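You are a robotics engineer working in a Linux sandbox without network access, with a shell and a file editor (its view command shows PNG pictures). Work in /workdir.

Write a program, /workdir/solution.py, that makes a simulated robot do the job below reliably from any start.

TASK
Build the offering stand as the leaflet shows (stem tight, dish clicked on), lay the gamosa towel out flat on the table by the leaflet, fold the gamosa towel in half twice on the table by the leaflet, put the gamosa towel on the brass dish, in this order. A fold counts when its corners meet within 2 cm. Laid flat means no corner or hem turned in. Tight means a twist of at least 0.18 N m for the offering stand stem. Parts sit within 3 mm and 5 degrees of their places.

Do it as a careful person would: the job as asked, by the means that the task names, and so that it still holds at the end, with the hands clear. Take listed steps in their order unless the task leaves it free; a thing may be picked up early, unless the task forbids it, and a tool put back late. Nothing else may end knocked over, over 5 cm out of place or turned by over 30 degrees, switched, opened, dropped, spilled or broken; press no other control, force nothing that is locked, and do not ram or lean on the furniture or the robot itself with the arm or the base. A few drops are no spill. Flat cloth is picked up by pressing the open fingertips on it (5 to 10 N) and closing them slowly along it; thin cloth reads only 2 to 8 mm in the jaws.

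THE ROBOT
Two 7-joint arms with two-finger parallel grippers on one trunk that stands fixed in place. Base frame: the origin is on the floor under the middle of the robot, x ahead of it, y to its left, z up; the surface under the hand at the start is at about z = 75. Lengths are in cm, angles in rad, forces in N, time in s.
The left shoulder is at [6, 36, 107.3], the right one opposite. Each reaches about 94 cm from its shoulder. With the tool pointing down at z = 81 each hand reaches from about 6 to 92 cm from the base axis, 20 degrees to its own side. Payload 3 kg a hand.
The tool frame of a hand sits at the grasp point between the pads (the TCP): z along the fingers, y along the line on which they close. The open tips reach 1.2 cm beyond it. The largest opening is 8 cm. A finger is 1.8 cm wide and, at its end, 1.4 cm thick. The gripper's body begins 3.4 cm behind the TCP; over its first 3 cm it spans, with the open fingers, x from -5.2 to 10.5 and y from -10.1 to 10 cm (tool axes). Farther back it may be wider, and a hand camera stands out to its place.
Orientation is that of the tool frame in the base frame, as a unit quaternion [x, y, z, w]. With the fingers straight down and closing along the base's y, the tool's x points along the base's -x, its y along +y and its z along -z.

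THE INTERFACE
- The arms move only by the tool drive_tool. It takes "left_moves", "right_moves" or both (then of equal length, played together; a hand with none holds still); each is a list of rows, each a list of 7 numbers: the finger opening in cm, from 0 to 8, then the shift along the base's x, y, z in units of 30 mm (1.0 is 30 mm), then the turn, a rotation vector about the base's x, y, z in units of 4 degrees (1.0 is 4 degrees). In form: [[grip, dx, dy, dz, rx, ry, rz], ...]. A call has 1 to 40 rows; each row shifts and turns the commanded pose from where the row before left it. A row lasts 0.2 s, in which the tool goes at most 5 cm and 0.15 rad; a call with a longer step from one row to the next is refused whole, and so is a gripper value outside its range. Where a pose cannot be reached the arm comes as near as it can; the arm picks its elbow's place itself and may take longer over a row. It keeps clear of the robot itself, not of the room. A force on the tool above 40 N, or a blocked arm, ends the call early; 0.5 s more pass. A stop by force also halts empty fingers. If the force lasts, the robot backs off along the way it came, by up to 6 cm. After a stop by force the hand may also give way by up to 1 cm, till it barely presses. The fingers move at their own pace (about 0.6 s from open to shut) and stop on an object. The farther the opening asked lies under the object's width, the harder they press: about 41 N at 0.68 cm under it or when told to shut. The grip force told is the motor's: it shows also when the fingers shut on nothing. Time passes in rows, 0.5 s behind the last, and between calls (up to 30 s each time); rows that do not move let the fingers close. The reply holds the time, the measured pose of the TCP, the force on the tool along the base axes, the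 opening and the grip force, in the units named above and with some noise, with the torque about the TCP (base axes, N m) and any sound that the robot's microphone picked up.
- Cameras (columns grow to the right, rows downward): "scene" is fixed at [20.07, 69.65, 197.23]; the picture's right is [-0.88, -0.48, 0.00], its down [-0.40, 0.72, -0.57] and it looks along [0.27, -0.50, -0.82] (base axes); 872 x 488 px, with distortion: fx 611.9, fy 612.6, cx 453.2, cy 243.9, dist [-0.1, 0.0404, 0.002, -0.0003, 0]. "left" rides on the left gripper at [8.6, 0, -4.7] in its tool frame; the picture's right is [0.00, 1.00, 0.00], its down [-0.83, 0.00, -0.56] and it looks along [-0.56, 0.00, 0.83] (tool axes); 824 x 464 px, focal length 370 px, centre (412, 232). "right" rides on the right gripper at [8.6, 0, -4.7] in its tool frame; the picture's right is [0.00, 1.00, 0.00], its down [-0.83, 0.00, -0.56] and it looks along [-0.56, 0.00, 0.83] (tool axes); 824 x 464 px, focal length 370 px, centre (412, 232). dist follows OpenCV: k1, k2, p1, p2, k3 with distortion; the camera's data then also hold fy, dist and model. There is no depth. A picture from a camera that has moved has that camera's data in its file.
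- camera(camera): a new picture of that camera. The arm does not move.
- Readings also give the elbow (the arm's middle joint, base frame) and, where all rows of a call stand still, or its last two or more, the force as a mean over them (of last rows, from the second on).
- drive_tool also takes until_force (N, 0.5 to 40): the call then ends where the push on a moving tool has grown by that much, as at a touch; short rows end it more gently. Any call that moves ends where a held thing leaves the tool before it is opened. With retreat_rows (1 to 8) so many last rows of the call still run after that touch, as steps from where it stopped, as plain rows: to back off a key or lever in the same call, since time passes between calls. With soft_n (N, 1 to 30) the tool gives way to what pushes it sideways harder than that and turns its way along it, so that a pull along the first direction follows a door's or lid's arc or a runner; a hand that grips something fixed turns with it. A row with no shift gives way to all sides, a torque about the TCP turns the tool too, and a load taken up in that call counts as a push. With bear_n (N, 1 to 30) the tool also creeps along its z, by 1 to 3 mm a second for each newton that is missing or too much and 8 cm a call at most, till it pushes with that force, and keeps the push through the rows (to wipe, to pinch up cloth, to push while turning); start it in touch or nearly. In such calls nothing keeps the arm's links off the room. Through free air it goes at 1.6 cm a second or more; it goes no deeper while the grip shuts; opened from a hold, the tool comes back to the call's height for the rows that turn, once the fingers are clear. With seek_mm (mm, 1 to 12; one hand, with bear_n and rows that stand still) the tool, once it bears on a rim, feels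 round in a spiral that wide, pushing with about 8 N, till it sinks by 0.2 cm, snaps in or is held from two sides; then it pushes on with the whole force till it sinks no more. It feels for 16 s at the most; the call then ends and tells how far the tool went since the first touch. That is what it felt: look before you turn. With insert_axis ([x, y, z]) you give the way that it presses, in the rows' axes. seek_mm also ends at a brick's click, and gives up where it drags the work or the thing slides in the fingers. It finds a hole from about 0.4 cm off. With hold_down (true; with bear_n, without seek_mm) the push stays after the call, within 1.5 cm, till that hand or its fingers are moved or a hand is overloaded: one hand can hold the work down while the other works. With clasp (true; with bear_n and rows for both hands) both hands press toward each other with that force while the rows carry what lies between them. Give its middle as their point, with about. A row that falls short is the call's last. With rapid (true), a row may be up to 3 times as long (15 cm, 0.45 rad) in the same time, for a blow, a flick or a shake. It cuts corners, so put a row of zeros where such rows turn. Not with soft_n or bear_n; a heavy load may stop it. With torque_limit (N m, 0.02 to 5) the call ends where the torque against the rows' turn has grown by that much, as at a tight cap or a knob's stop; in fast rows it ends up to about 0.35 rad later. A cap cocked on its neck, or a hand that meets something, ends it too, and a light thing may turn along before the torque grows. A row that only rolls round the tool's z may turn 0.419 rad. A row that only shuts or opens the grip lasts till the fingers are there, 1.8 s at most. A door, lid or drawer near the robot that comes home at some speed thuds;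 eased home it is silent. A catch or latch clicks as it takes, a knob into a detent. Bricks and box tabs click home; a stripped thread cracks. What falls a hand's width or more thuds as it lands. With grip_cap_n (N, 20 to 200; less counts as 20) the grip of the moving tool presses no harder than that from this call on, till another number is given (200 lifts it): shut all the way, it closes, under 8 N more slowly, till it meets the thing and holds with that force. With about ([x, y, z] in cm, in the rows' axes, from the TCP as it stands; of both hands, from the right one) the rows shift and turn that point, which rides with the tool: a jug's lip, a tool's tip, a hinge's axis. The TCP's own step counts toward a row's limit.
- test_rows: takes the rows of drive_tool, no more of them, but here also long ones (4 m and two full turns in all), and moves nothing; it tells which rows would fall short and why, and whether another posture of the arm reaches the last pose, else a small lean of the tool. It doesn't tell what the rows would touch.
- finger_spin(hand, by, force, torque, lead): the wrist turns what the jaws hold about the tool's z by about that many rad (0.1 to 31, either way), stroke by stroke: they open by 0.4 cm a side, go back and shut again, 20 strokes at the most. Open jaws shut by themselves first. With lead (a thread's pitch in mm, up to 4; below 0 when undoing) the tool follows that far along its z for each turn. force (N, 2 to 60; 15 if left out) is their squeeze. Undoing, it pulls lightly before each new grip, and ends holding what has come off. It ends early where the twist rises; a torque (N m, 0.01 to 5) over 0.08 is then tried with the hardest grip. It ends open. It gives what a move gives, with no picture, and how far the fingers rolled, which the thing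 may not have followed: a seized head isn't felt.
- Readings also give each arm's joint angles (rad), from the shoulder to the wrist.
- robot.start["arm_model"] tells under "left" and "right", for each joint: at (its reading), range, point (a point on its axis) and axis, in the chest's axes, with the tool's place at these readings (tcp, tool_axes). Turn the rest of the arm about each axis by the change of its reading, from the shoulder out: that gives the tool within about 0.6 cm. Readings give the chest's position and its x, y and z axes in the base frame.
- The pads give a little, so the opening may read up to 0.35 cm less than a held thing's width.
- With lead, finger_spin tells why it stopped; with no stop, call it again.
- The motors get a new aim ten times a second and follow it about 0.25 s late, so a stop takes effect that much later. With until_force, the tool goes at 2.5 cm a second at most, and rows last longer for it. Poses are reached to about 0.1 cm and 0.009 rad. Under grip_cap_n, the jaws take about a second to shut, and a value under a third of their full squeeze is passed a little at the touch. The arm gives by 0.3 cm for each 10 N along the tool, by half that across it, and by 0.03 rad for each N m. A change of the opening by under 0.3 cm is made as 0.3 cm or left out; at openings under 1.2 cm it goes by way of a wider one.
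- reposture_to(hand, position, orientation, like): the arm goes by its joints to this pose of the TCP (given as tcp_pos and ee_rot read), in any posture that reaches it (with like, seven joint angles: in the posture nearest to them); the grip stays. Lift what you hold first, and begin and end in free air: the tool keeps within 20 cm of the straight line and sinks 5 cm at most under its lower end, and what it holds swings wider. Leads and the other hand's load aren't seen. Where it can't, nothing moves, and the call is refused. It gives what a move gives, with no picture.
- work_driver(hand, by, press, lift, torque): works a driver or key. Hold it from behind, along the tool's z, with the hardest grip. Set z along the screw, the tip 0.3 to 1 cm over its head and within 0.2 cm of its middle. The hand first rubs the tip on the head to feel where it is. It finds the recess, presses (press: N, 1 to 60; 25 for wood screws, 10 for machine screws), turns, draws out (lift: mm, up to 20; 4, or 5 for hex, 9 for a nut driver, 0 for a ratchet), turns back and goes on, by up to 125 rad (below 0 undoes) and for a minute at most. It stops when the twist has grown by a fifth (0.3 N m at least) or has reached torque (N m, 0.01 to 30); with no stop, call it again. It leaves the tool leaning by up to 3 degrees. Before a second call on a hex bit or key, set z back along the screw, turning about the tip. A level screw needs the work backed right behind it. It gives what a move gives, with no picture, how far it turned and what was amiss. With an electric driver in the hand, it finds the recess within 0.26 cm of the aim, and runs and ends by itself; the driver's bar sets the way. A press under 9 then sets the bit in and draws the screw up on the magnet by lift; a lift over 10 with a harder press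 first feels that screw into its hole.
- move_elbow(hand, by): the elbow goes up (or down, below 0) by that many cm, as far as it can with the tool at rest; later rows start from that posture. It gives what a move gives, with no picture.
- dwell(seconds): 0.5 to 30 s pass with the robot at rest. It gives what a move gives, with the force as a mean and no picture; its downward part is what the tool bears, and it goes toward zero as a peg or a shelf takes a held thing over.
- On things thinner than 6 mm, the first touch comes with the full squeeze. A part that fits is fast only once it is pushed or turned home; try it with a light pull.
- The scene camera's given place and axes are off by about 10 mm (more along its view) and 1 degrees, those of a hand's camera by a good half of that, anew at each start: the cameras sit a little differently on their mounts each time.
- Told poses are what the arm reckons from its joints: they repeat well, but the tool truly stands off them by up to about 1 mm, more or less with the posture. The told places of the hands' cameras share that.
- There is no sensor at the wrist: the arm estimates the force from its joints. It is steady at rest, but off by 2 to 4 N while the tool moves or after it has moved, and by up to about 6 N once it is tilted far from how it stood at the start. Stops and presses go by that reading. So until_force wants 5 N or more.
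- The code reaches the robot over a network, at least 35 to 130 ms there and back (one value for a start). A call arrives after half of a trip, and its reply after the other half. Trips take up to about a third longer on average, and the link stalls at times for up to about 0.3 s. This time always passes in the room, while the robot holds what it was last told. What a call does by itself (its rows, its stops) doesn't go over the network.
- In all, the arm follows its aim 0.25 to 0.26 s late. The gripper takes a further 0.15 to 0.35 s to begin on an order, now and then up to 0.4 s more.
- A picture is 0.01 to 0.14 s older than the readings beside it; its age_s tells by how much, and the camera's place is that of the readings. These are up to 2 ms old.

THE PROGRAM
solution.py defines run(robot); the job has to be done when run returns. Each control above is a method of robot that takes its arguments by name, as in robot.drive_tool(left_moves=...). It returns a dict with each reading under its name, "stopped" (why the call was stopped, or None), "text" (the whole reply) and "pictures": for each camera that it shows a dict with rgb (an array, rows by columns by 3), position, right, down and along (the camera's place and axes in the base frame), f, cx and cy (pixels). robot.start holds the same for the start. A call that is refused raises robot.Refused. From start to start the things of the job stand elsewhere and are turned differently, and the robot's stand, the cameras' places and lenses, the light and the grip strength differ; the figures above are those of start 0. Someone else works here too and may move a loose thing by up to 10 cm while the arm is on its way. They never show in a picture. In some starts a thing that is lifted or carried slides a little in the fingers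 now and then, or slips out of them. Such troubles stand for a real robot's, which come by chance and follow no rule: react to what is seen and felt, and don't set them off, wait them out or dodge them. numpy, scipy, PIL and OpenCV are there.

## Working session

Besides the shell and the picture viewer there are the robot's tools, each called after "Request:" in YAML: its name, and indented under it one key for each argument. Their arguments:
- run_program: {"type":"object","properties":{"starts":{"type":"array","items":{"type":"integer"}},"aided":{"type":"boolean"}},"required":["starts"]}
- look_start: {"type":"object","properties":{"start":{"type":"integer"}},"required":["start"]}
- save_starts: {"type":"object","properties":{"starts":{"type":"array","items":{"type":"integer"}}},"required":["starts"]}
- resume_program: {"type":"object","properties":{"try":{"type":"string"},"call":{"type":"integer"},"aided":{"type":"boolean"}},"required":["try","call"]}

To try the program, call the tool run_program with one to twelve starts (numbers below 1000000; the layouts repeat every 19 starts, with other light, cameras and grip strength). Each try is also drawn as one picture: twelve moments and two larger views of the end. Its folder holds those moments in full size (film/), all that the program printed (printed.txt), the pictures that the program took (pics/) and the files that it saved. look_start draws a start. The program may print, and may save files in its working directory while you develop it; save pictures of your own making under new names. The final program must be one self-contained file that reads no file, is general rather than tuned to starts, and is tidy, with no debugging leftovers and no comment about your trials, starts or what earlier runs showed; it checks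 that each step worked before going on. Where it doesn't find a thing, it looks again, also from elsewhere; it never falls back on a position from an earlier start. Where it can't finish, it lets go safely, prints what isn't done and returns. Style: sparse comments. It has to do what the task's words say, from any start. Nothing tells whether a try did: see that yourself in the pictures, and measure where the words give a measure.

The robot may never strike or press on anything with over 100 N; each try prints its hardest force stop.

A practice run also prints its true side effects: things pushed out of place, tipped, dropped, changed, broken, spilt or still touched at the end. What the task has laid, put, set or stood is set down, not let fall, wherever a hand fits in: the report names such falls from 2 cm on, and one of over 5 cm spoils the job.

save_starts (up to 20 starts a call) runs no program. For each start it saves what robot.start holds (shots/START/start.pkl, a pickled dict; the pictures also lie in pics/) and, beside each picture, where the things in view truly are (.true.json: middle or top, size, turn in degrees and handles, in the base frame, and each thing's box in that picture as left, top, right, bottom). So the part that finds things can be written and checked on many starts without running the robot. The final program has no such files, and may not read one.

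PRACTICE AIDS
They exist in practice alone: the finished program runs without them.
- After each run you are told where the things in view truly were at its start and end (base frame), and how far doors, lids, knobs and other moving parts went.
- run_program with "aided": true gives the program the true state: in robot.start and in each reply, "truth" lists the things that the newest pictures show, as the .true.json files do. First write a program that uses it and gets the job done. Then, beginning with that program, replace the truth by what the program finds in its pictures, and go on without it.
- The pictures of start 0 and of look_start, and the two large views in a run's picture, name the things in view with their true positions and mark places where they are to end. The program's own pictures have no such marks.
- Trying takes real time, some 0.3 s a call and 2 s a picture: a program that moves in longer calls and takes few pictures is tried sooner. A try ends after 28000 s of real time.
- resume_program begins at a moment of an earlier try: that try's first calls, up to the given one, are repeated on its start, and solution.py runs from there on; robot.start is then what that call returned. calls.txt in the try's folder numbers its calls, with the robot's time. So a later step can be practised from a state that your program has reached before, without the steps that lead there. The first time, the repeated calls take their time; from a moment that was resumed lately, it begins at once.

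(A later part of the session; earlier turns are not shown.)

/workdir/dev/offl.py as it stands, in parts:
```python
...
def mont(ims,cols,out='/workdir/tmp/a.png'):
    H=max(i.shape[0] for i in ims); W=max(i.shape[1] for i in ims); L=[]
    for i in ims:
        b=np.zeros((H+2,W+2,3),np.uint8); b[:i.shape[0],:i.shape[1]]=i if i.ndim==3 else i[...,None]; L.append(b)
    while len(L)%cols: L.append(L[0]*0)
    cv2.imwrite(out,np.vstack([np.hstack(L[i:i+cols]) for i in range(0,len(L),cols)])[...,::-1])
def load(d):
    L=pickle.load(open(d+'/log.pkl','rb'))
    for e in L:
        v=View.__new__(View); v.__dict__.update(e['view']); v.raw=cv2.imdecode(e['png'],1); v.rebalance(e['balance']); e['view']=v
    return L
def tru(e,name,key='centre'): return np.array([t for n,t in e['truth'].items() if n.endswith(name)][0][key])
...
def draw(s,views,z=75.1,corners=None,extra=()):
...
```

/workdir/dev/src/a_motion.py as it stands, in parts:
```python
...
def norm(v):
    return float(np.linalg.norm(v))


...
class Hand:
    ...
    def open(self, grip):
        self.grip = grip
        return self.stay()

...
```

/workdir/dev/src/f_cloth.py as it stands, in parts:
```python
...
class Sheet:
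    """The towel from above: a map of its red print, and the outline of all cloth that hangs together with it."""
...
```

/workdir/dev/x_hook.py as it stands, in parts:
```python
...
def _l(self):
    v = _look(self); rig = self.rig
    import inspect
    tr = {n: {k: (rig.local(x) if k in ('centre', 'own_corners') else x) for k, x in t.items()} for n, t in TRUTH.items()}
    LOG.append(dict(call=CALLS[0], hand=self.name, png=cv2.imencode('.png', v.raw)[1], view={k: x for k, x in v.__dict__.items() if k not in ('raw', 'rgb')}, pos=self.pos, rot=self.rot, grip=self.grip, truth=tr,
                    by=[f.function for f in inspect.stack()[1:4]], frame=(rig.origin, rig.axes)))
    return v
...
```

Request:
run_program:
  starts: [0,1,2,3,4,5,7,8,9,11,13,15]
  aided: true

```text
start 0: the program crashed; ended at 245 s after 124 calls; force stops 0; side effects: none; picture: runs/119_start0/film.png
truly, at the start (base frame, cm): offering stand foot middle [77.1, -29.2, 80.3], turned -91.0 degrees; petal ring middle [59.9, -17.0, 75.6], turned -21.0 degrees; silver collar middle [61.4, -27.8, 76.0], turned -9.0 degrees; offering stand stem middle [60.2, -37.5, 77.4], turned -160.0 degrees; brass dish middle [74.0, -4.0, 76.7], turned -90.0 degrees; gamosa towel middle [67.5, 26.8, 76.9], its own corners [[61.2, 30.7, 76.1], [61.1, 17.8, 78.3], [70.0, 12.1, 76.1], [73.4, 31.9, 75.1]], 28% lying open; table by the leaflet top [74.5, 0.0, 75.0], turned -90.0 degrees; brass dish top [74.0, -4.0, 76.5], turned -90.0 degrees
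truly, at the end (base frame, cm): offering stand foot middle [78.2, -39.0, 80.3], turned -64.0 degrees; silver collar middle [55.8, -36.1, 76.0], turned -39.0 degrees; offering stand stem middle [59.9, -40.8, 77.4], turned -137.0 degrees; brass dish middle [65.9, -21.3, 76.8], turned -70.0 degrees; gamosa towel middle [67.0, 15.9, 75.1], its own corners [[79.6, -5.4, 75.1], [80.4, 36.0, 75.4], [54.1, 37.0, 75.5], [52.8, -4.0, 75.1]], 99% lying open; table by the leaflet top [74.5, 0.0, 75.0], turned -90.0 degrees; brass dish top [65.9, -21.3, 76.5], turned -70.0 degrees
layout [52.  0.] tail 3.5 slack 1.2 flip first 1
#10 no p0.27 trail p0.46 to p0.00 to trail p0.42 to p0.27 x-4/-4 Traceback (most recent call last):
  File "<frozen runpy>", line 203, in _run_module_as_main
  File "<frozen runpy>", line 88, in _run_code
  File "solution.py", line 1776, in run
    n = len(LOG); t.unfurl(sheet, corners); laid += 1
                  ~~~~~~~~^^^^^^^^^^^^^^^^
  File "solution.py", line 1456, in unfurl
    self.lay()
    ~~~~~~~~^^
  File "solution.py", line 1728, in g
    s = show(r, *a, **k)
  File "solution.py", line 1746, in <lambda>
    watch(Towel, name, lambda r, t, *a, name=name: tw(t.rig, name) is None and '')
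                                                   ~~^^^^^^^^^^^^^
  File "solution.py", line 1742, in tw
    rig.call('camera', camera='scene'); t = TRUTH['gamosa towel']; k = corners_true(rig)
                                                                       ^^^^^^^^^^^^
NameError: name 'corners_true' is not defined

start 1: the program crashed; ended at 202 s after 105 calls; force stops 0; side effects: xo towel is still touched; picture: runs/119_start1/film.png
truly, at the start (base frame, cm): offering stand foot middle [70.2, -34.2, 80.3], turned -90.0 degrees; petal ring middle [55.2, -24.2, 75.6], turned 9.0 degrees; silver collar middle [54.6, -32.8, 76.0], turned -16.0 degrees; offering stand stem middle [54.6, -42.1, 77.4], turned -167.0 degrees; brass dish middle [69.0, -9.0, 76.7], turned -90.0 degrees; gamosa towel middle [62.5, 21.8, 76.9], its own corners [[56.2, 25.7, 76.1], [56.1, 12.8, 78.3], [65.0, 7.1, 76.1], [68.4, 26.9, 75.1]], 28% lying open; table by the leaflet top [69.5, -5.0, 75.0], turned -90.0 degrees; brass dish top [69.0, -9.0, 76.5], turned -90.0 degrees
truly, at the end (base frame, cm): offering stand foot middle [70.6, -47.1, 80.3], turned -60.0 degrees; silver collar middle [49.2, -39.2, 76.0], turned -52.0 degrees; offering stand stem middle [53.4, -45.0, 77.4], turned -160.0 degrees; brass dish middle [62.3, -27.3, 76.8], turned -79.0 degrees; gamosa towel middle [65.4, 20.4, 75.8], its own corners [[69.8, -2.1, 75.1], [63.6, 30.7, 75.1], [58.8, 27.3, 80.9], [64.1, 13.2, 75.1]], 41% lying open; table by the leaflet top [69.5, -5.0, 75.0], turned -90.0 degrees; brass dish top [62.3, -27.3, 76.5], turned -79.0 degrees
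layout [48. -4.] tail 7.5 slack 0 flip first 0
#10 no p0.30 trail p0.00 to p0.00 to trail p0.00 to p0.00 to trail p0.00 to p0.00 to TROUBLE no second corner showed
x15/-4 Traceback (most recent call last):
  File "solution.py", line 1776, in run
    n = len(LOG); t.unfurl(sheet, corners); laid += 1
                  ~~~~~~~~^^^^^^^^^^^^^^^^
  File "solution.py", line 1453, in unfurl
    self.second_corner()
    ~~~~~~~~~~~~~~~~~~^^
  File "solution.py", line 1317, in second_corner
    raise Trouble('no second corner showed')
<run_path>.Trouble: no second corner showed

During handling of the above exception, another exception occurred:

Traceback (most recent call last):
  File "solution.py", line 1778, in run
    print('TROUBLE', e); t.recover()
                         ~~~~~~~~~^^
  File "solution.py", line 1490, in recover
    self.drop_off(*holders)
    ~~~~~~~~~~~~~^^^^^^^^^^
  File "solution.py", line 1728, in g
    s = show(r, *a, **k)
  File "solution.py", line 1746, in <lambda>
    watch(Towel, name, lambda r, t, *a, name=name: tw(t.rig, name) is None and '')
                                                   ~~^^^^^^^^^^^^^
  File "solution.py", line 1742, in tw
    rig.call('camera', camera='scene'); t = TRUTH['gamosa towel']; k = corners_true(rig)
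                                                                       ^^^^^^^^^^^^
NameError: name 'corners_true' is not defined

start 2: the program crashed; ended at 221 s after 114 calls; force stops 0; side effects: none; picture: runs/119_start2/film.png
truly, at the start (base frame, cm): offering stand foot middle [65.0, -30.5, 80.3], turned -90.0 degrees; petal ring middle [48.4, -17.5, 75.6], turned 8.0 degrees; silver collar middle [50.0, -28.1, 76.0], turned 5.0 degrees; offering stand stem middle [49.0, -37.4, 77.4], turned -170.0 degrees; brass dish middle [64.0, -4.0, 76.7], turned -90.0 degrees; gamosa towel middle [57.5, 26.8, 76.9], its own corners [[51.3, 30.7, 76.1], [51.1, 17.8, 78.3], [60.0, 12.0, 76.1], [63.4, 31.8, 75.1]], 28% lying open; table by the leaflet top [64.5, 0.0, 75.0], turned -90.0 degrees; brass dish top [64.0, -4.0, 76.5], turned -90.0 degrees; offering stand leaflet middle [90.0, 0.0, 88.3], turned -90.0 degrees
truly, at the end (base frame, cm): offering stand foot middle [64.9, -41.0, 80.3], turned -68.0 degrees; silver collar middle [45.7, -34.1, 76.0], turned -2.0 degrees; offering stand stem middle [49.0, -39.4, 77.4], turned -150.0 degrees; brass dish middle [57.6, -20.8, 76.8], turned -81.0 degrees; gamosa towel middle [58.1, 15.7, 75.1], its own corners [[70.2, -5.9, 75.1], [71.8, 35.7, 75.2], [45.3, 36.6, 75.1], [43.7, -4.0, 75.1]], 99% lying open; table by the leaflet top [64.5, 0.0, 75.0], turned -90.0 degrees; brass dish top [57.6, -20.8, 76.5], turned -81.0 degrees
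layout [42.  0.] tail 7.5 slack 0 flip first 1
#10 no p0.30 trail p0.30 to p0.18 to p0.00 p0.18 x-4/-4 Traceback (most recent call last):
  File "<frozen runpy>", line 203, in _run_module_as_main
  File "<frozen runpy>", line 88, in _run_code
  File "solution.py", line 1776, in run
    n = len(LOG); t.unfurl(sheet, corners); laid += 1
                  ~~~~~~~~^^^^^^^^^^^^^^^^
  File "solution.py", line 1456, in unfurl
    self.lay()
    ~~~~~~~~^^
  File "solution.py", line 1728, in g
    s = show(r, *a, **k)
  File "solution.py", line 1746, in <lambda>
    watch(Towel, name, lambda r, t, *a, name=name: tw(t.rig, name) is None and '')
                                                   ~~^^^^^^^^^^^^^
  File "solution.py", line 1742, in tw
    rig.call('camera', camera='scene'); t = TRUTH['gamosa towel']; k = corners_true(rig)
                                                                       ^^^^^^^^^^^^
NameError: name 'corners_true' is not defined

start 3: the program crashed; ended at 269 s after 138 calls; force stops 0; side effects: xo stem on the floor; picture: runs/119_start3/film.png
truly, at the start (base frame, cm): offering stand foot middle [73.2, -29.8, 80.3], turned -87.0 degrees; petal ring middle [57.4, -17.4, 75.6], turned -4.0 degrees; silver collar middle [59.5, -28.3, 76.0], turned 0.0 degrees; offering stand stem middle [56.9, -36.8, 77.4], turned -170.0 degrees; brass dish middle [74.0, -4.0, 76.7], turned -90.0 degrees; gamosa towel middle [67.5, 26.8, 76.9], its own corners [[61.2, 30.7, 76.1], [61.1, 17.8, 78.3], [70.0, 12.1, 76.1], [73.4, 31.9, 75.1]], 28% lying open; table by the leaflet top [74.5, 0.0, 75.0], turned -90.0 degrees; brass dish top [74.0, -4.0, 76.5], turned -90.0 degrees
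truly, at the end (base frame, cm): offering stand foot middle [75.1, -56.1, 48.9], turned 107.0 degrees; silver collar middle [55.3, -35.3, 76.0], turned -4.0 degrees; brass dish middle [67.7, -22.5, 76.7], turned -85.0 degrees; gamosa towel middle [66.9, 16.1, 75.1], its own corners [[79.2, -5.1, 75.1], [80.2, 36.3, 75.1], [53.7, 36.7, 75.2], [52.8, -3.6, 75.1]], 99% lying open; table by the leaflet top [74.5, 0.0, 75.0], turned -90.0 degrees; brass dish top [67.7, -22.5, 76.5], turned -85.0 degrees
layout [52.  0.] tail 3.5 slack 0 flip first 0
#10 no p0.24 trail p0.00 to p0.00 to trail p0.00 to p0.00 to trail p0.20 to p0.27 x-4/-4 Traceback (most recent call last):
  File "<frozen runpy>", line 203, in _run_module_as_main
  File "<frozen runpy>", line 88, in _run_code
  File "solution.py", line 1776, in run
    n = len(LOG); t.unfurl(sheet, corners); laid += 1
                  ~~~~~~~~^^^^^^^^^^^^^^^^
  File "solution.py", line 1456, in unfurl
    self.lay()
    ~~~~~~~~^^
  File "solution.py", line 1728, in g
    s = show(r, *a, **k)
  File "solution.py", line 1746, in <lambda>
    watch(Towel, name, lambda r, t, *a, name=name: tw(t.rig, name) is None and '')
                                                   ~~^^^^^^^^^^^^^
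  File "solution.py", line 1742, in tw
    rig.call('camera', camera='scene'); t = TRUTH['gamosa towel']; k = corners_true(rig)
                                                                       ^^^^^^^^^^^^
NameError: name 'corners_true' is not defined

start 4: the program crashed; ended at 26 s after 19 calls; force stops 1, the hardest at 40 N; side effects: none; picture: runs/119_start4/film.png
truly, at the start (base frame, cm): offering stand foot middle [60.0, -35.5, 80.3], turned -90.0 degrees; petal ring middle [46.0, -24.7, 75.6], turned 20.0 degrees; silver collar middle [44.3, -33.3, 76.0], turned 2.0 degrees; offering stand stem middle [42.0, -42.9, 77.4], turned -153.0 degrees; brass dish middle [59.0, -9.0, 76.7], turned -90.0 degrees; gamosa towel middle [52.5, 21.8, 76.9], its own corners [[46.3, 25.7, 76.1], [46.1, 12.8, 78.3], [55.0, 7.0, 76.1], [58.4, 26.8, 75.1]], 28% lying open; table by the leaflet top [59.5, -5.0, 75.0], turned -90.0 degrees; brass dish top [59.0, -9.0, 76.5], turned -90.0 degrees; offering stand leaflet middle [85.0, -5.0, 88.3], turned -90.0 degrees
truly, at the end (base frame, cm): offering stand foot middle [60.0, -38.7, 80.3], turned -87.0 degrees; petal ring middle [45.3, -26.6, 75.6], turned 14.0 degrees; silver collar middle [44.3, -33.3, 76.0], turned 2.0 degrees; offering stand stem middle [42.0, -42.9, 77.4], turned -153.0 degrees; brass dish middle [56.2, -17.6, 76.7], turned -88.0 degrees; gamosa towel middle [52.5, 21.8, 76.9], its own corners [[46.3, 25.7, 76.1], [46.1, 12.8, 78.3], [55.0, 7.0, 76.1], [58.4, 26.8, 75.1]], 28% lying open; table by the leaflet top [59.5, -5.0, 75.0], turned -90.0 degrees; brass dish top [56.2, -17.6, 76.5], turned -88.0 degrees; offering stand leaflet middle [85.0, -5.0, 88.3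], turned -90.0 degrees
layout [38. -5.] tail 3.5 slack 0 flip first 0

  !call 19 the arm met something [('r', [18.8, -20.3, 77.9], 0.99)] []
Traceback (most recent call last):
  File "solution.py", line 1761, in run
    r.move(p.level(95), p.level(81)); r.touch(-6 * UP); r.move(r.pose.moved([-6, -19.5, 0]), step=1.5, bear_n=10); r.park()
                                                        ~~~~~~^^^^^^^^^^^^^^^^^^^^^^^^^^^^^^^^^^^^^^^^^^^^^^^^^^^
  File "solution.py", line 179, in move
    return self.rig.move({self: way}, **options)
           ~~~~~~~~~~~~~^^^^^^^^^^^^^^^^^^^^^^^^
  File "solution.py", line 298, in move
    reply = self.drive(self.rows(part), **options)
  File "solution.py", line 1734, in _d
    try: return _drive(self, rows, **o)
                ~~~~~~^^^^^^^^^^^^^^^^^
  File "solution.py", line 287, in drive
    raise Bump('the arm met something')
<run_path>.Bump: the arm met something

start 5: the program crashed; ended at 176 s after 95 calls; force stops 0; side effects: none; picture: runs/119_start5/film.png
truly, at the start (base frame, cm): offering stand foot middle [61.0, -40.0, 80.3], turned -91.0 degrees; petal ring middle [43.4, -27.0, 75.6], turned 20.0 degrees; silver collar middle [43.2, -37.3, 76.0], turned -3.0 degrees; offering stand stem middle [45.6, -47.0, 77.5], turned -105.0 degrees; brass dish middle [59.0, -14.0, 76.7], turned -90.0 degrees; gamosa towel middle [52.5, 16.8, 76.9], its own corners [[46.3, 20.7, 76.1], [46.1, 7.8, 78.3], [55.0, 2.0, 76.1], [58.4, 21.8, 75.1]], 28% lying open; table by the leaflet top [59.5, -10.0, 75.0], turned -90.0 degrees; brass dish top [59.0, -14.0, 76.5], turned -90.0 degrees; offering stand leaflet middle [85.0, -10.0, 88.3], turned -90.0 degrees
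truly, at the end (base frame, cm): offering stand foot middle [61.6, -51.7, 80.3], turned -72.0 degrees; silver collar middle [38.4, -44.4, 76.0], turned -9.0 degrees; offering stand stem middle [45.1, -50.6, 77.3], turned -41.0 degrees; brass dish middle [51.7, -32.7, 76.8], turned -72.0 degrees; gamosa towel middle [52.4, 6.6, 75.1], its own corners [[64.1, -14.7, 75.1], [65.6, 26.5, 75.1], [39.6, 27.4, 75.7], [38.1, -12.6, 75.1]], 98% lying open; table by the leaflet top [59.5, -10.0, 75.0], turned -90.0 degrees; brass dish top [51.7, -32.7, 76.5], turned -72.0 degrees
layout [ 38. -10.] tail 3.5 slack 1.2 flip first 1
#10 no p0.30 trail p0.25 to 
  !call 58 it slipped out of the fingers [('r', [16.6, 15.4, 77.4], 0.03)] []
p0.03 p0.25 x-4/-4 Traceback (most recent call last):
  File "<frozen runpy>", line 203, in _run_module_as_main
  File "<frozen runpy>", line 88, in _run_code
  File "solution.py", line 1776, in run
    n = len(LOG); t.unfurl(sheet, corners); laid += 1
                  ~~~~~~~~^^^^^^^^^^^^^^^^
  File "solution.py", line 1456, in unfurl
    self.lay()
    ~~~~~~~~^^
  File "solution.py", line 1728, in g
    s = show(r, *a, **k)
  File "solution.py", line 1746, in <lambda>
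    watch(Towel, name, lambda r, t, *a, name=name: tw(t.rig, name) is None and '')
                                                   ~~^^^^^^^^^^^^^
  File "solution.py", line 1742, in tw
    rig.call('camera', camera='scene'); t = TRUTH['gamosa towel']; k = corners_true(rig)
                                                                       ^^^^^^^^^^^^
NameError: name 'corners_true' is not defined

start 7: the program crashed; ended at 168 s after 89 calls; force stops 0; side effects: none; picture: runs/119_start7/film.png
truly, at the start (base frame, cm): offering stand foot middle [54.1, -35.2, 80.3], turned -89.0 degrees; petal ring middle [42.4, -23.0, 75.6], turned 6.0 degrees; silver collar middle [40.3, -33.6, 76.0], turned 2.0 degrees; offering stand stem middle [36.5, -42.3, 77.4], turned -161.0 degrees; brass dish middle [54.0, -9.0, 76.7], turned -90.0 degrees; gamosa towel middle [47.5, 21.8, 76.9], its own corners [[41.3, 25.7, 76.1], [41.1, 12.8, 78.3], [50.0, 7.0, 76.1], [53.4, 26.8, 75.1]], 28% lying open; table by the leaflet top [54.5, -5.0, 75.0], turned -90.0 degrees; brass dish top [54.0, -9.0, 76.5], turned -90.0 degrees; offering stand leaflet middle [80.0, -5.0, 88.3], turned -90.0 degrees
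truly, at the end (base frame, cm): offering stand foot middle [53.7, -48.3, 80.3], turned -60.0 degrees; silver collar middle [35.3, -39.5, 76.0], turned -8.0 degrees; offering stand stem middle [35.2, -45.7, 77.4], turned -172.0 degrees; brass dish middle [48.3, -27.5, 76.8], turned -89.0 degrees; gamosa towel middle [46.9, 10.8, 75.1], its own corners [[59.8, -10.2, 75.1], [59.9, 31.1, 75.1], [33.3, 31.3, 75.2], [33.3, -9.4, 75.5]], 100% lying open; table by the leaflet top [54.5, -5.0, 75.0], turned -90.0 degrees; brass dish top [48.3, -27.5, 76.6], turned -89.0 degrees
layout [32. -5.] tail 3.5 slack 0 flip first 0
#10 no p0.30 trail p0.30 to p0.20 x-4/-4 Traceback (most recent call last):
  File "<frozen runpy>", line 203, in _run_module_as_main
  File "<frozen runpy>", line 88, in _run_code
  File "solution.py", line 1776, in run
    n = len(LOG); t.unfurl(sheet, corners); laid += 1
                  ~~~~~~~~^^^^^^^^^^^^^^^^
  File "solution.py", line 1456, in unfurl
    self.lay()
    ~~~~~~~~^^
  File "solution.py", line 1728, in g
    s = show(r, *a, **k)
  File "solution.py", line 1746, in <lambda>
    watch(Towel, name, lambda r, t, *a, name=name: tw(t.rig, name) is None and '')
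                                                   ~~^^^^^^^^^^^^^
  File "solution.py", line 1742, in tw
    rig.call('camera', camera='scene'); t = TRUTH['gamosa towel']; k = corners_true(rig)
                                                                       ^^^^^^^^^^^^
NameError: name 'corners_true' is not defined

start 8: the program crashed; ended at 23 s after 19 calls; force stops 1, the hardest at 40 N; side effects: none; picture: runs/119_start8/film.png
truly, at the start (base frame, cm): offering stand foot middle [53.9, -29.9, 80.3], turned -87.0 degrees; petal ring middle [39.5, -19.8, 75.6], turned 3.0 degrees; silver collar middle [40.3, -27.2, 76.0], turned -9.0 degrees; offering stand stem middle [39.0, -37.1, 77.4], turned -150.0 degrees; brass dish middle [54.0, -4.0, 76.7], turned -90.0 degrees; gamosa towel middle [47.5, 26.8, 76.9], its own corners [[41.3, 30.7, 76.1], [41.1, 17.8, 78.3], [50.0, 12.0, 76.1], [53.4, 31.8, 75.1]], 28% lying open; table by the leaflet top [54.5, 0.0, 75.0], turned -90.0 degrees; brass dish top [54.0, -4.0, 76.5], turned -90.0 degrees; offering stand leaflet middle [80.0, 0.0, 88.3], turned -90.0 degrees
truly, at the end (base frame, cm): offering stand foot middle [53.9, -29.9, 80.3], turned -87.0 degrees; petal ring middle [39.5, -19.8, 75.6], turned 3.0 degrees; silver collar middle [40.3, -27.2, 76.0], turned -9.0 degrees; offering stand stem middle [39.0, -37.1, 77.4], turned -150.0 degrees; brass dish middle [54.0, -4.0, 76.7], turned -90.0 degrees; gamosa towel middle [47.5, 26.8, 76.9], its own corners [[41.3, 30.7, 76.1], [41.1, 17.8, 78.3], [50.0, 12.0, 76.1], [53.4, 31.8, 75.1]], 28% lying open; table by the leaflet top [54.5, 0.0, 75.0], turned -90.0 degrees; brass dish top [54.0, -4.0, 76.5], turned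 -90.0 degrees; offering stand leaflet middle [80.0, 0.0, 88.3], turned -90.0 degrees
layout [33.  0.] tail 7.5 slack 0 flip first 1

  !call 19 the arm met something [('r', [21.7, -10.9, 77.8], 0.99)] []
Traceback (most recent call last):
  File "solution.py", line 1761, in run
    r.move(p.level(95), p.level(81)); r.touch(-6 * UP); r.move(r.pose.moved([-6, -19.5, 0]), step=1.5, bear_n=10); r.park()
                                                        ~~~~~~^^^^^^^^^^^^^^^^^^^^^^^^^^^^^^^^^^^^^^^^^^^^^^^^^^^
  File "solution.py", line 179, in move
    return self.rig.move({self: way}, **options)
           ~~~~~~~~~~~~~^^^^^^^^^^^^^^^^^^^^^^^^
  File "solution.py", line 298, in move
    reply = self.drive(self.rows(part), **options)
  File "solution.py", line 1734, in _d
    try: return _drive(self, rows, **o)
                ~~~~~~^^^^^^^^^^^^^^^^^
  File "solution.py", line 287, in drive
    raise Bump('the arm met something')
<run_path>.Bump: the arm met something

start 9: the program crashed; ended at 165 s after 91 calls; force stops 0; side effects: xo stem on the floor; picture: runs/119_start9/film.png
truly, at the start (base frame, cm): offering stand foot middle [50.0, -35.5, 80.3], turned -90.0 degrees; petal ring middle [35.0, -22.3, 75.6], turned 8.0 degrees; silver collar middle [35.6, -31.8, 76.0], turned -3.0 degrees; offering stand stem middle [31.3, -43.0, 77.4], turned -171.0 degrees; brass dish middle [49.0, -9.0, 76.7], turned -90.0 degrees; gamosa towel middle [42.5, 21.8, 76.9], its own corners [[36.2, 25.7, 76.1], [36.1, 12.8, 78.3], [45.0, 7.1, 76.1], [48.4, 26.8, 75.1]], 28% lying open; table by the leaflet top [49.5, -5.0, 75.0], turned -90.0 degrees; brass dish top [49.0, -9.0, 76.5], turned -90.0 degrees; offering stand leaflet middle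 [75.0, -5.0, 88.3], turned -90.0 degrees
truly, at the end (base frame, cm): offering stand foot middle [50.2, -47.6, 80.3], turned -64.0 degrees; silver collar middle [29.5, -39.9, 76.0], turned -40.0 degrees; brass dish middle [42.5, -27.6, 76.8], turned -83.0 degrees; gamosa towel middle [45.6, 12.4, 75.1], its own corners [[59.1, -7.9, 75.3], [57.6, 33.2, 75.2], [31.2, 32.4, 75.3], [32.5, -8.1, 75.1]], 99% lying open; table by the leaflet top [49.5, -5.0, 75.0], turned -90.0 degrees; brass dish top [42.5, -27.6, 76.5], turned -83.0 degrees
layout [28. -4.] tail 3.5 slack 0 flip first 1
#10 no p0.25 trail p0.31 to p0.21 x-4/-4 Traceback (most recent call last):
  File "<frozen runpy>", line 203, in _run_module_as_main
  File "<frozen runpy>", line 88, in _run_code
  File "solution.py", line 1776, in run
    n = len(LOG); t.unfurl(sheet, corners); laid += 1
                  ~~~~~~~~^^^^^^^^^^^^^^^^
  File "solution.py", line 1456, in unfurl
    self.lay()
    ~~~~~~~~^^
  File "solution.py", line 1728, in g
    s = show(r, *a, **k)
  File "solution.py", line 1746, in <lambda>
    watch(Towel, name, lambda r, t, *a, name=name: tw(t.rig, name) is None and '')
                                                   ~~^^^^^^^^^^^^^
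  File "solution.py", line 1742, in tw
    rig.call('camera', camera='scene'); t = TRUTH['gamosa towel']; k = corners_true(rig)
                                                                       ^^^^^^^^^^^^
NameError: name 'corners_true' is not defined

start 11: the program crashed; ended at 83 s after 44 calls; force stops 0; side effects: xo towel is still touched; picture: runs/119_start11/film.png
truly, at the start (base frame, cm): offering stand foot middle [48.1, -34.0, 80.3], turned -132.0 degrees; petal ring middle [44.9, -13.0, 75.6], turned -67.0 degrees; silver collar middle [35.5, -19.0, 76.0], turned -58.0 degrees; offering stand stem middle [29.0, -25.5, 77.4], turned 154.0 degrees; brass dish middle [63.6, -12.7, 76.7], turned -135.0 degrees; gamosa towel middle [80.8, 13.6, 76.9], its own corners [[79.2, 20.8, 76.1], [70.0, 11.8, 78.3], [72.1, 1.5, 76.1], [88.5, 13.0, 75.1]], 28% lying open; table by the leaflet top [66.8, -10.3, 75.0], turned -135.0 degrees; brass dish top [63.6, -12.7, 76.5], turned -135.0 degrees; offering stand leaflet middle [84.8, -28.3, 88.3], turned -135.0 degrees
truly, at the end (base frame, cm): offering stand foot middle [42.2, -41.4, 80.3], turned -106.0 degrees; silver collar middle [28.4, -19.5, 76.0], turned -94.0 degrees; offering stand stem middle [27.3, -26.2, 77.4], turned 156.0 degrees; brass dish middle [46.1, -20.1, 76.8], turned -121.0 degrees; gamosa towel middle [87.8, 17.8, 76.9], its own corners [[86.7, 22.3, 76.3], [89.1, 9.9, 75.1], [86.8, 18.9, 75.1], [90.8, 18.6, 76.8]], 19% lying open; table by the leaflet top [66.8, -10.3, 75.0], turned -135.0 degrees; brass dish top [46.1, -20.1, 76.5], turned -121.0 degrees
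layout [51.  5.] tail 7.5 slack 0 flip first 0
#10 no p0.00 p0.43 trail x15/28 Traceback (most recent call last):
  File "<frozen runpy>", line 203, in _run_module_as_main
  File "<frozen runpy>", line 88, in _run_code
  File "solution.py", line 1776, in run
    n = len(LOG); t.unfurl(sheet, corners); laid += 1
                  ~~~~~~~~^^^^^^^^^^^^^^^^
  File "solution.py", line 1455, in unfurl
    return self.shuffle(sheet, [corner for corner in corners if self.fits(self.left, self.over(self.left, corner))])
           ~~~~~~~~~~~~^^^^^^^^^^^^^^^^^^^^^^^^^^^^^^^^^^^^^^^^^^^^^^^^^^^^^^^^^^^^^^^^^^^^^^^^^^^^^^^^^^^^^^^^^^^^^
  File "solution.py", line 1440, in shuffle
    self.drop_off(self.left)
    ~~~~~~~~~~~~~^^^^^^^^^^^
  File "solution.py", line 1728, in g
    s = show(r, *a, **k)
  File "solution.py", line 1746, in <lambda>
    watch(Towel, name, lambda r, t, *a, name=name: tw(t.rig, name) is None and '')
                                                   ~~^^^^^^^^^^^^^
  File "solution.py", line 1742, in tw
    rig.call('camera', camera='scene'); t = TRUTH['gamosa towel']; k = corners_true(rig)
                                                                       ^^^^^^^^^^^^
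NameError: name 'corners_true' is not defined

start 13: the program crashed; ended at 177 s after 91 calls; force stops 0; side effects: none; picture: runs/119_start13/film.png
truly, at the start (base frame, cm): offering stand foot middle [61.3, -19.3, 80.3], turned -89.0 degrees; petal ring middle [42.3, -7.1, 75.6], turned 2.0 degrees; silver collar middle [42.7, -18.5, 76.0], turned -10.0 degrees; offering stand stem middle [44.0, -27.7, 77.4], turned -175.0 degrees; brass dish middle [59.0, 6.0, 76.7], turned -90.0 degrees; gamosa towel middle [52.5, 36.8, 76.9], its own corners [[46.2, 40.7, 76.1], [46.1, 27.8, 78.3], [54.9, 22.1, 76.1], [58.3, 41.9, 75.1]], 28% lying open; table by the leaflet top [59.5, 10.0, 75.0], turned -90.0 degrees; brass dish top [59.0, 6.0, 76.5], turned -90.0 degrees
truly, at the end (base frame, cm): offering stand foot middle [62.2, -29.2, 80.3], turned -64.0 degrees; silver collar middle [38.4, -25.5, 76.0], turned -50.0 degrees; offering stand stem middle [43.1, -29.6, 77.4], turned 170.0 degrees; brass dish middle [49.7, -11.8, 76.8], turned -64.0 degrees; gamosa towel middle [52.3, 25.2, 75.1], its own corners [[65.2, 4.0, 75.2], [65.4, 45.3, 75.2], [38.9, 45.7, 75.4], [38.5, 5.4, 75.1]], 98% lying open; table by the leaflet top [59.5, 10.0, 75.0], turned -90.0 degrees; brass dish top [49.7, -11.8, 76.5], turned -64.0 degrees
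layout [38. 10.] tail 7.5 slack 1.2 flip first 0
#10 no p0.28 trail p0.15 to p0.28 x-4/-4 Traceback (most recent call last):
  File "<frozen runpy>", line 203, in _run_module_as_main
  File "<frozen runpy>", line 88, in _run_code
  File "solution.py", line 1776, in run
    n = len(LOG); t.unfurl(sheet, corners); laid += 1
                  ~~~~~~~~^^^^^^^^^^^^^^^^
  File "solution.py", line 1456, in unfurl
    self.lay()
    ~~~~~~~~^^
  File "solution.py", line 1728, in g
    s = show(r, *a, **k)
  File "solution.py", line 1746, in <lambda>
    watch(Towel, name, lambda r, t, *a, name=name: tw(t.rig, name) is None and '')
                                                   ~~^^^^^^^^^^^^^
  File "solution.py", line 1742, in tw
    rig.call('camera', camera='scene'); t = TRUTH['gamosa towel']; k = corners_true(rig)
                                                                       ^^^^^^^^^^^^
NameError: name 'corners_true' is not defined

start 15: the program crashed; ended at 172 s after 96 calls; force stops 0; side effects: none; picture: runs/119_start15/film.png
truly, at the start (base frame, cm): offering stand foot middle [50.0, -35.5, 80.3], turned -90.0 degrees; petal ring middle [35.3, -23.1, 75.6], turned 12.0 degrees; silver collar middle [33.9, -32.6, 76.0], turned -20.0 degrees; offering stand stem middle [34.8, -41.8, 77.4], turned -164.0 degrees; brass dish middle [49.0, -9.0, 76.7], turned -90.0 degrees; gamosa towel middle [42.5, 21.8, 76.9], its own corners [[36.2, 25.7, 76.1], [36.1, 12.8, 78.3], [45.0, 7.1, 76.1], [48.4, 26.8, 75.1]], 28% lying open; table by the leaflet top [49.5, -5.0, 75.0], turned -90.0 degrees; brass dish top [49.0, -9.0, 76.5], turned -90.0 degrees; offering stand leaflet middle [75.0, -5.0, 88.3], turned -90.0 degrees
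truly, at the end (base frame, cm): offering stand foot middle [50.7, -47.1, 80.3], turned -67.0 degrees; silver collar middle [29.0, -39.9, 76.0], turned -49.0 degrees; offering stand stem middle [33.3, -45.5, 77.4], turned -168.0 degrees; brass dish middle [41.7, -27.5, 76.8], turned -75.0 degrees; gamosa towel middle [46.0, 12.1, 75.1], its own corners [[59.0, -8.9, 75.1], [58.6, 32.5, 75.5], [32.1, 32.4, 75.3], [32.7, -7.8, 75.1]], 97% lying open; table by the leaflet top [49.5, -5.0, 75.0], turned -90.0 degrees; brass dish top [41.7, -27.5, 76.5], turned -75.0 degrees
layout [28. -4.] tail 3.5 slack 0 flip first 0
#10 no p0.31 trail p0.23 to p0.00 p0.23 x-4/-4 Traceback (most recent call last):
  File "<frozen runpy>", line 203, in _run_module_as_main
  File "<frozen runpy>", line 88, in _run_code
  File "solution.py", line 1776, in run
    n = len(LOG); t.unfurl(sheet, corners); laid += 1
                  ~~~~~~~~^^^^^^^^^^^^^^^^
  File "solution.py", line 1456, in unfurl
    self.lay()
    ~~~~~~~~^^
  File "solution.py", line 1728, in g
    s = show(r, *a, **k)
  File "solution.py", line 1746, in <lambda>
    watch(Towel, name, lambda r, t, *a, name=name: tw(t.rig, name) is None and '')
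                                                   ~~^^^^^^^^^^^^^
  File "solution.py", line 1742, in tw
    rig.call('camera', camera='scene'); t = TRUTH['gamosa towel']; k = corners_true(rig)
                                                                       ^^^^^^^^^^^^
NameError: name 'corners_true' is not defined
```

```bash
cd /workdir/dev; python3 - <<'E'
exec(open('offl.py').read())
ims=[]
for r in ('1','3','0','2'):
    L=load('../runs/119_start'+r)
    ii=[i for i,e in enumerate(L) if e['by'][1]=='second_corner']
    for i in ii[:4 if r!='2' else 3]:
        e=L[i]; v=e['view']; s=Sheet(v); left=np.array([15,39]); away=np.linalg.norm(s.cloth-left,axis=1)
        ex=[s.cloth[abs(away-away.max()+t)<.5].mean(0) for t in (3.5,7.5)]+[p for p in tru(e,'towel','own_corners')]
        a=draw(s,[v],extra=ex)[:,:380].copy(); cv2.putText(a,'%s:%d'%(r,i),(3,14),0,.5,(255,255,0),1); ims.append(a)
mont(ims,4)
E
```

```text
(no output)
```

View /workdir/tmp/a.png

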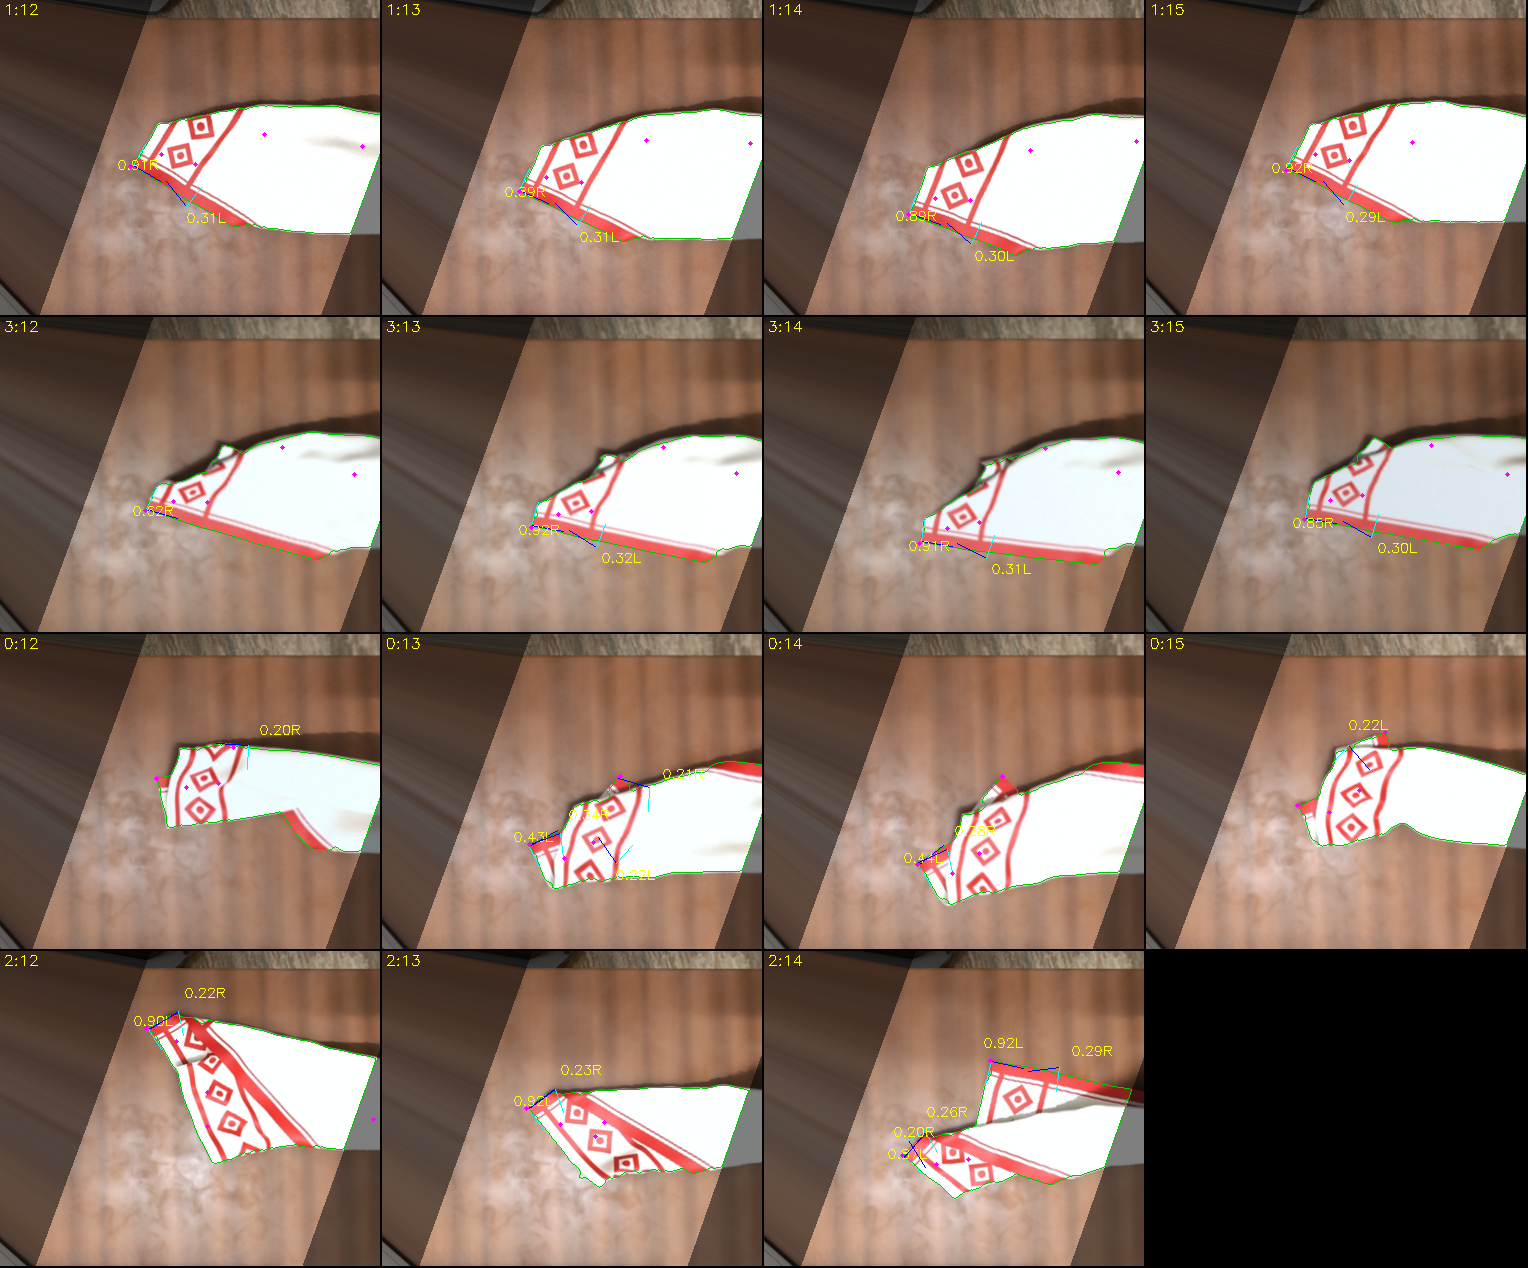

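```bash
cd /workdir/runs; ls 119_start5/pics | tail -3; python3 - <<'E'
import cv2,glob,json,numpy as np
ims=[]
for s in (0,2,3,5,7,9,13,15):
    f=sorted(glob.glob('119_start%d/film/*'%s)); 
    if s==0: print(f)
    im=cv2.imread(f[-1]); ims.append(cv2.resize(im,(800,int(800*im.shape[0]/im.shape[1]))))
H=max(i.shape[0] for i in ims)
cv2.imwrite('../tmp/a.png',np.vstack([np.hstack(ims[i:i+2]) for i in range(0,8,2)]))
E
```

```text
076_right.png
117_scene.json
117_scene.png
['119_start0/film/00_0s.png', '119_start0/film/01_20s.png', '119_start0/film/02_31s.png', '119_start0/film/03_53s.png', '119_start0/film/04_74s.png', '119_start0/film/05_96s.png', '119_start0/film/06_111s.png', '119_start0/film/07_140s.png', '119_start0/film/08_169s.png', '119_start0/film/09_200s.png', '119_start0/film/10_226s.png', '119_start0/film/11_245s.png']
```

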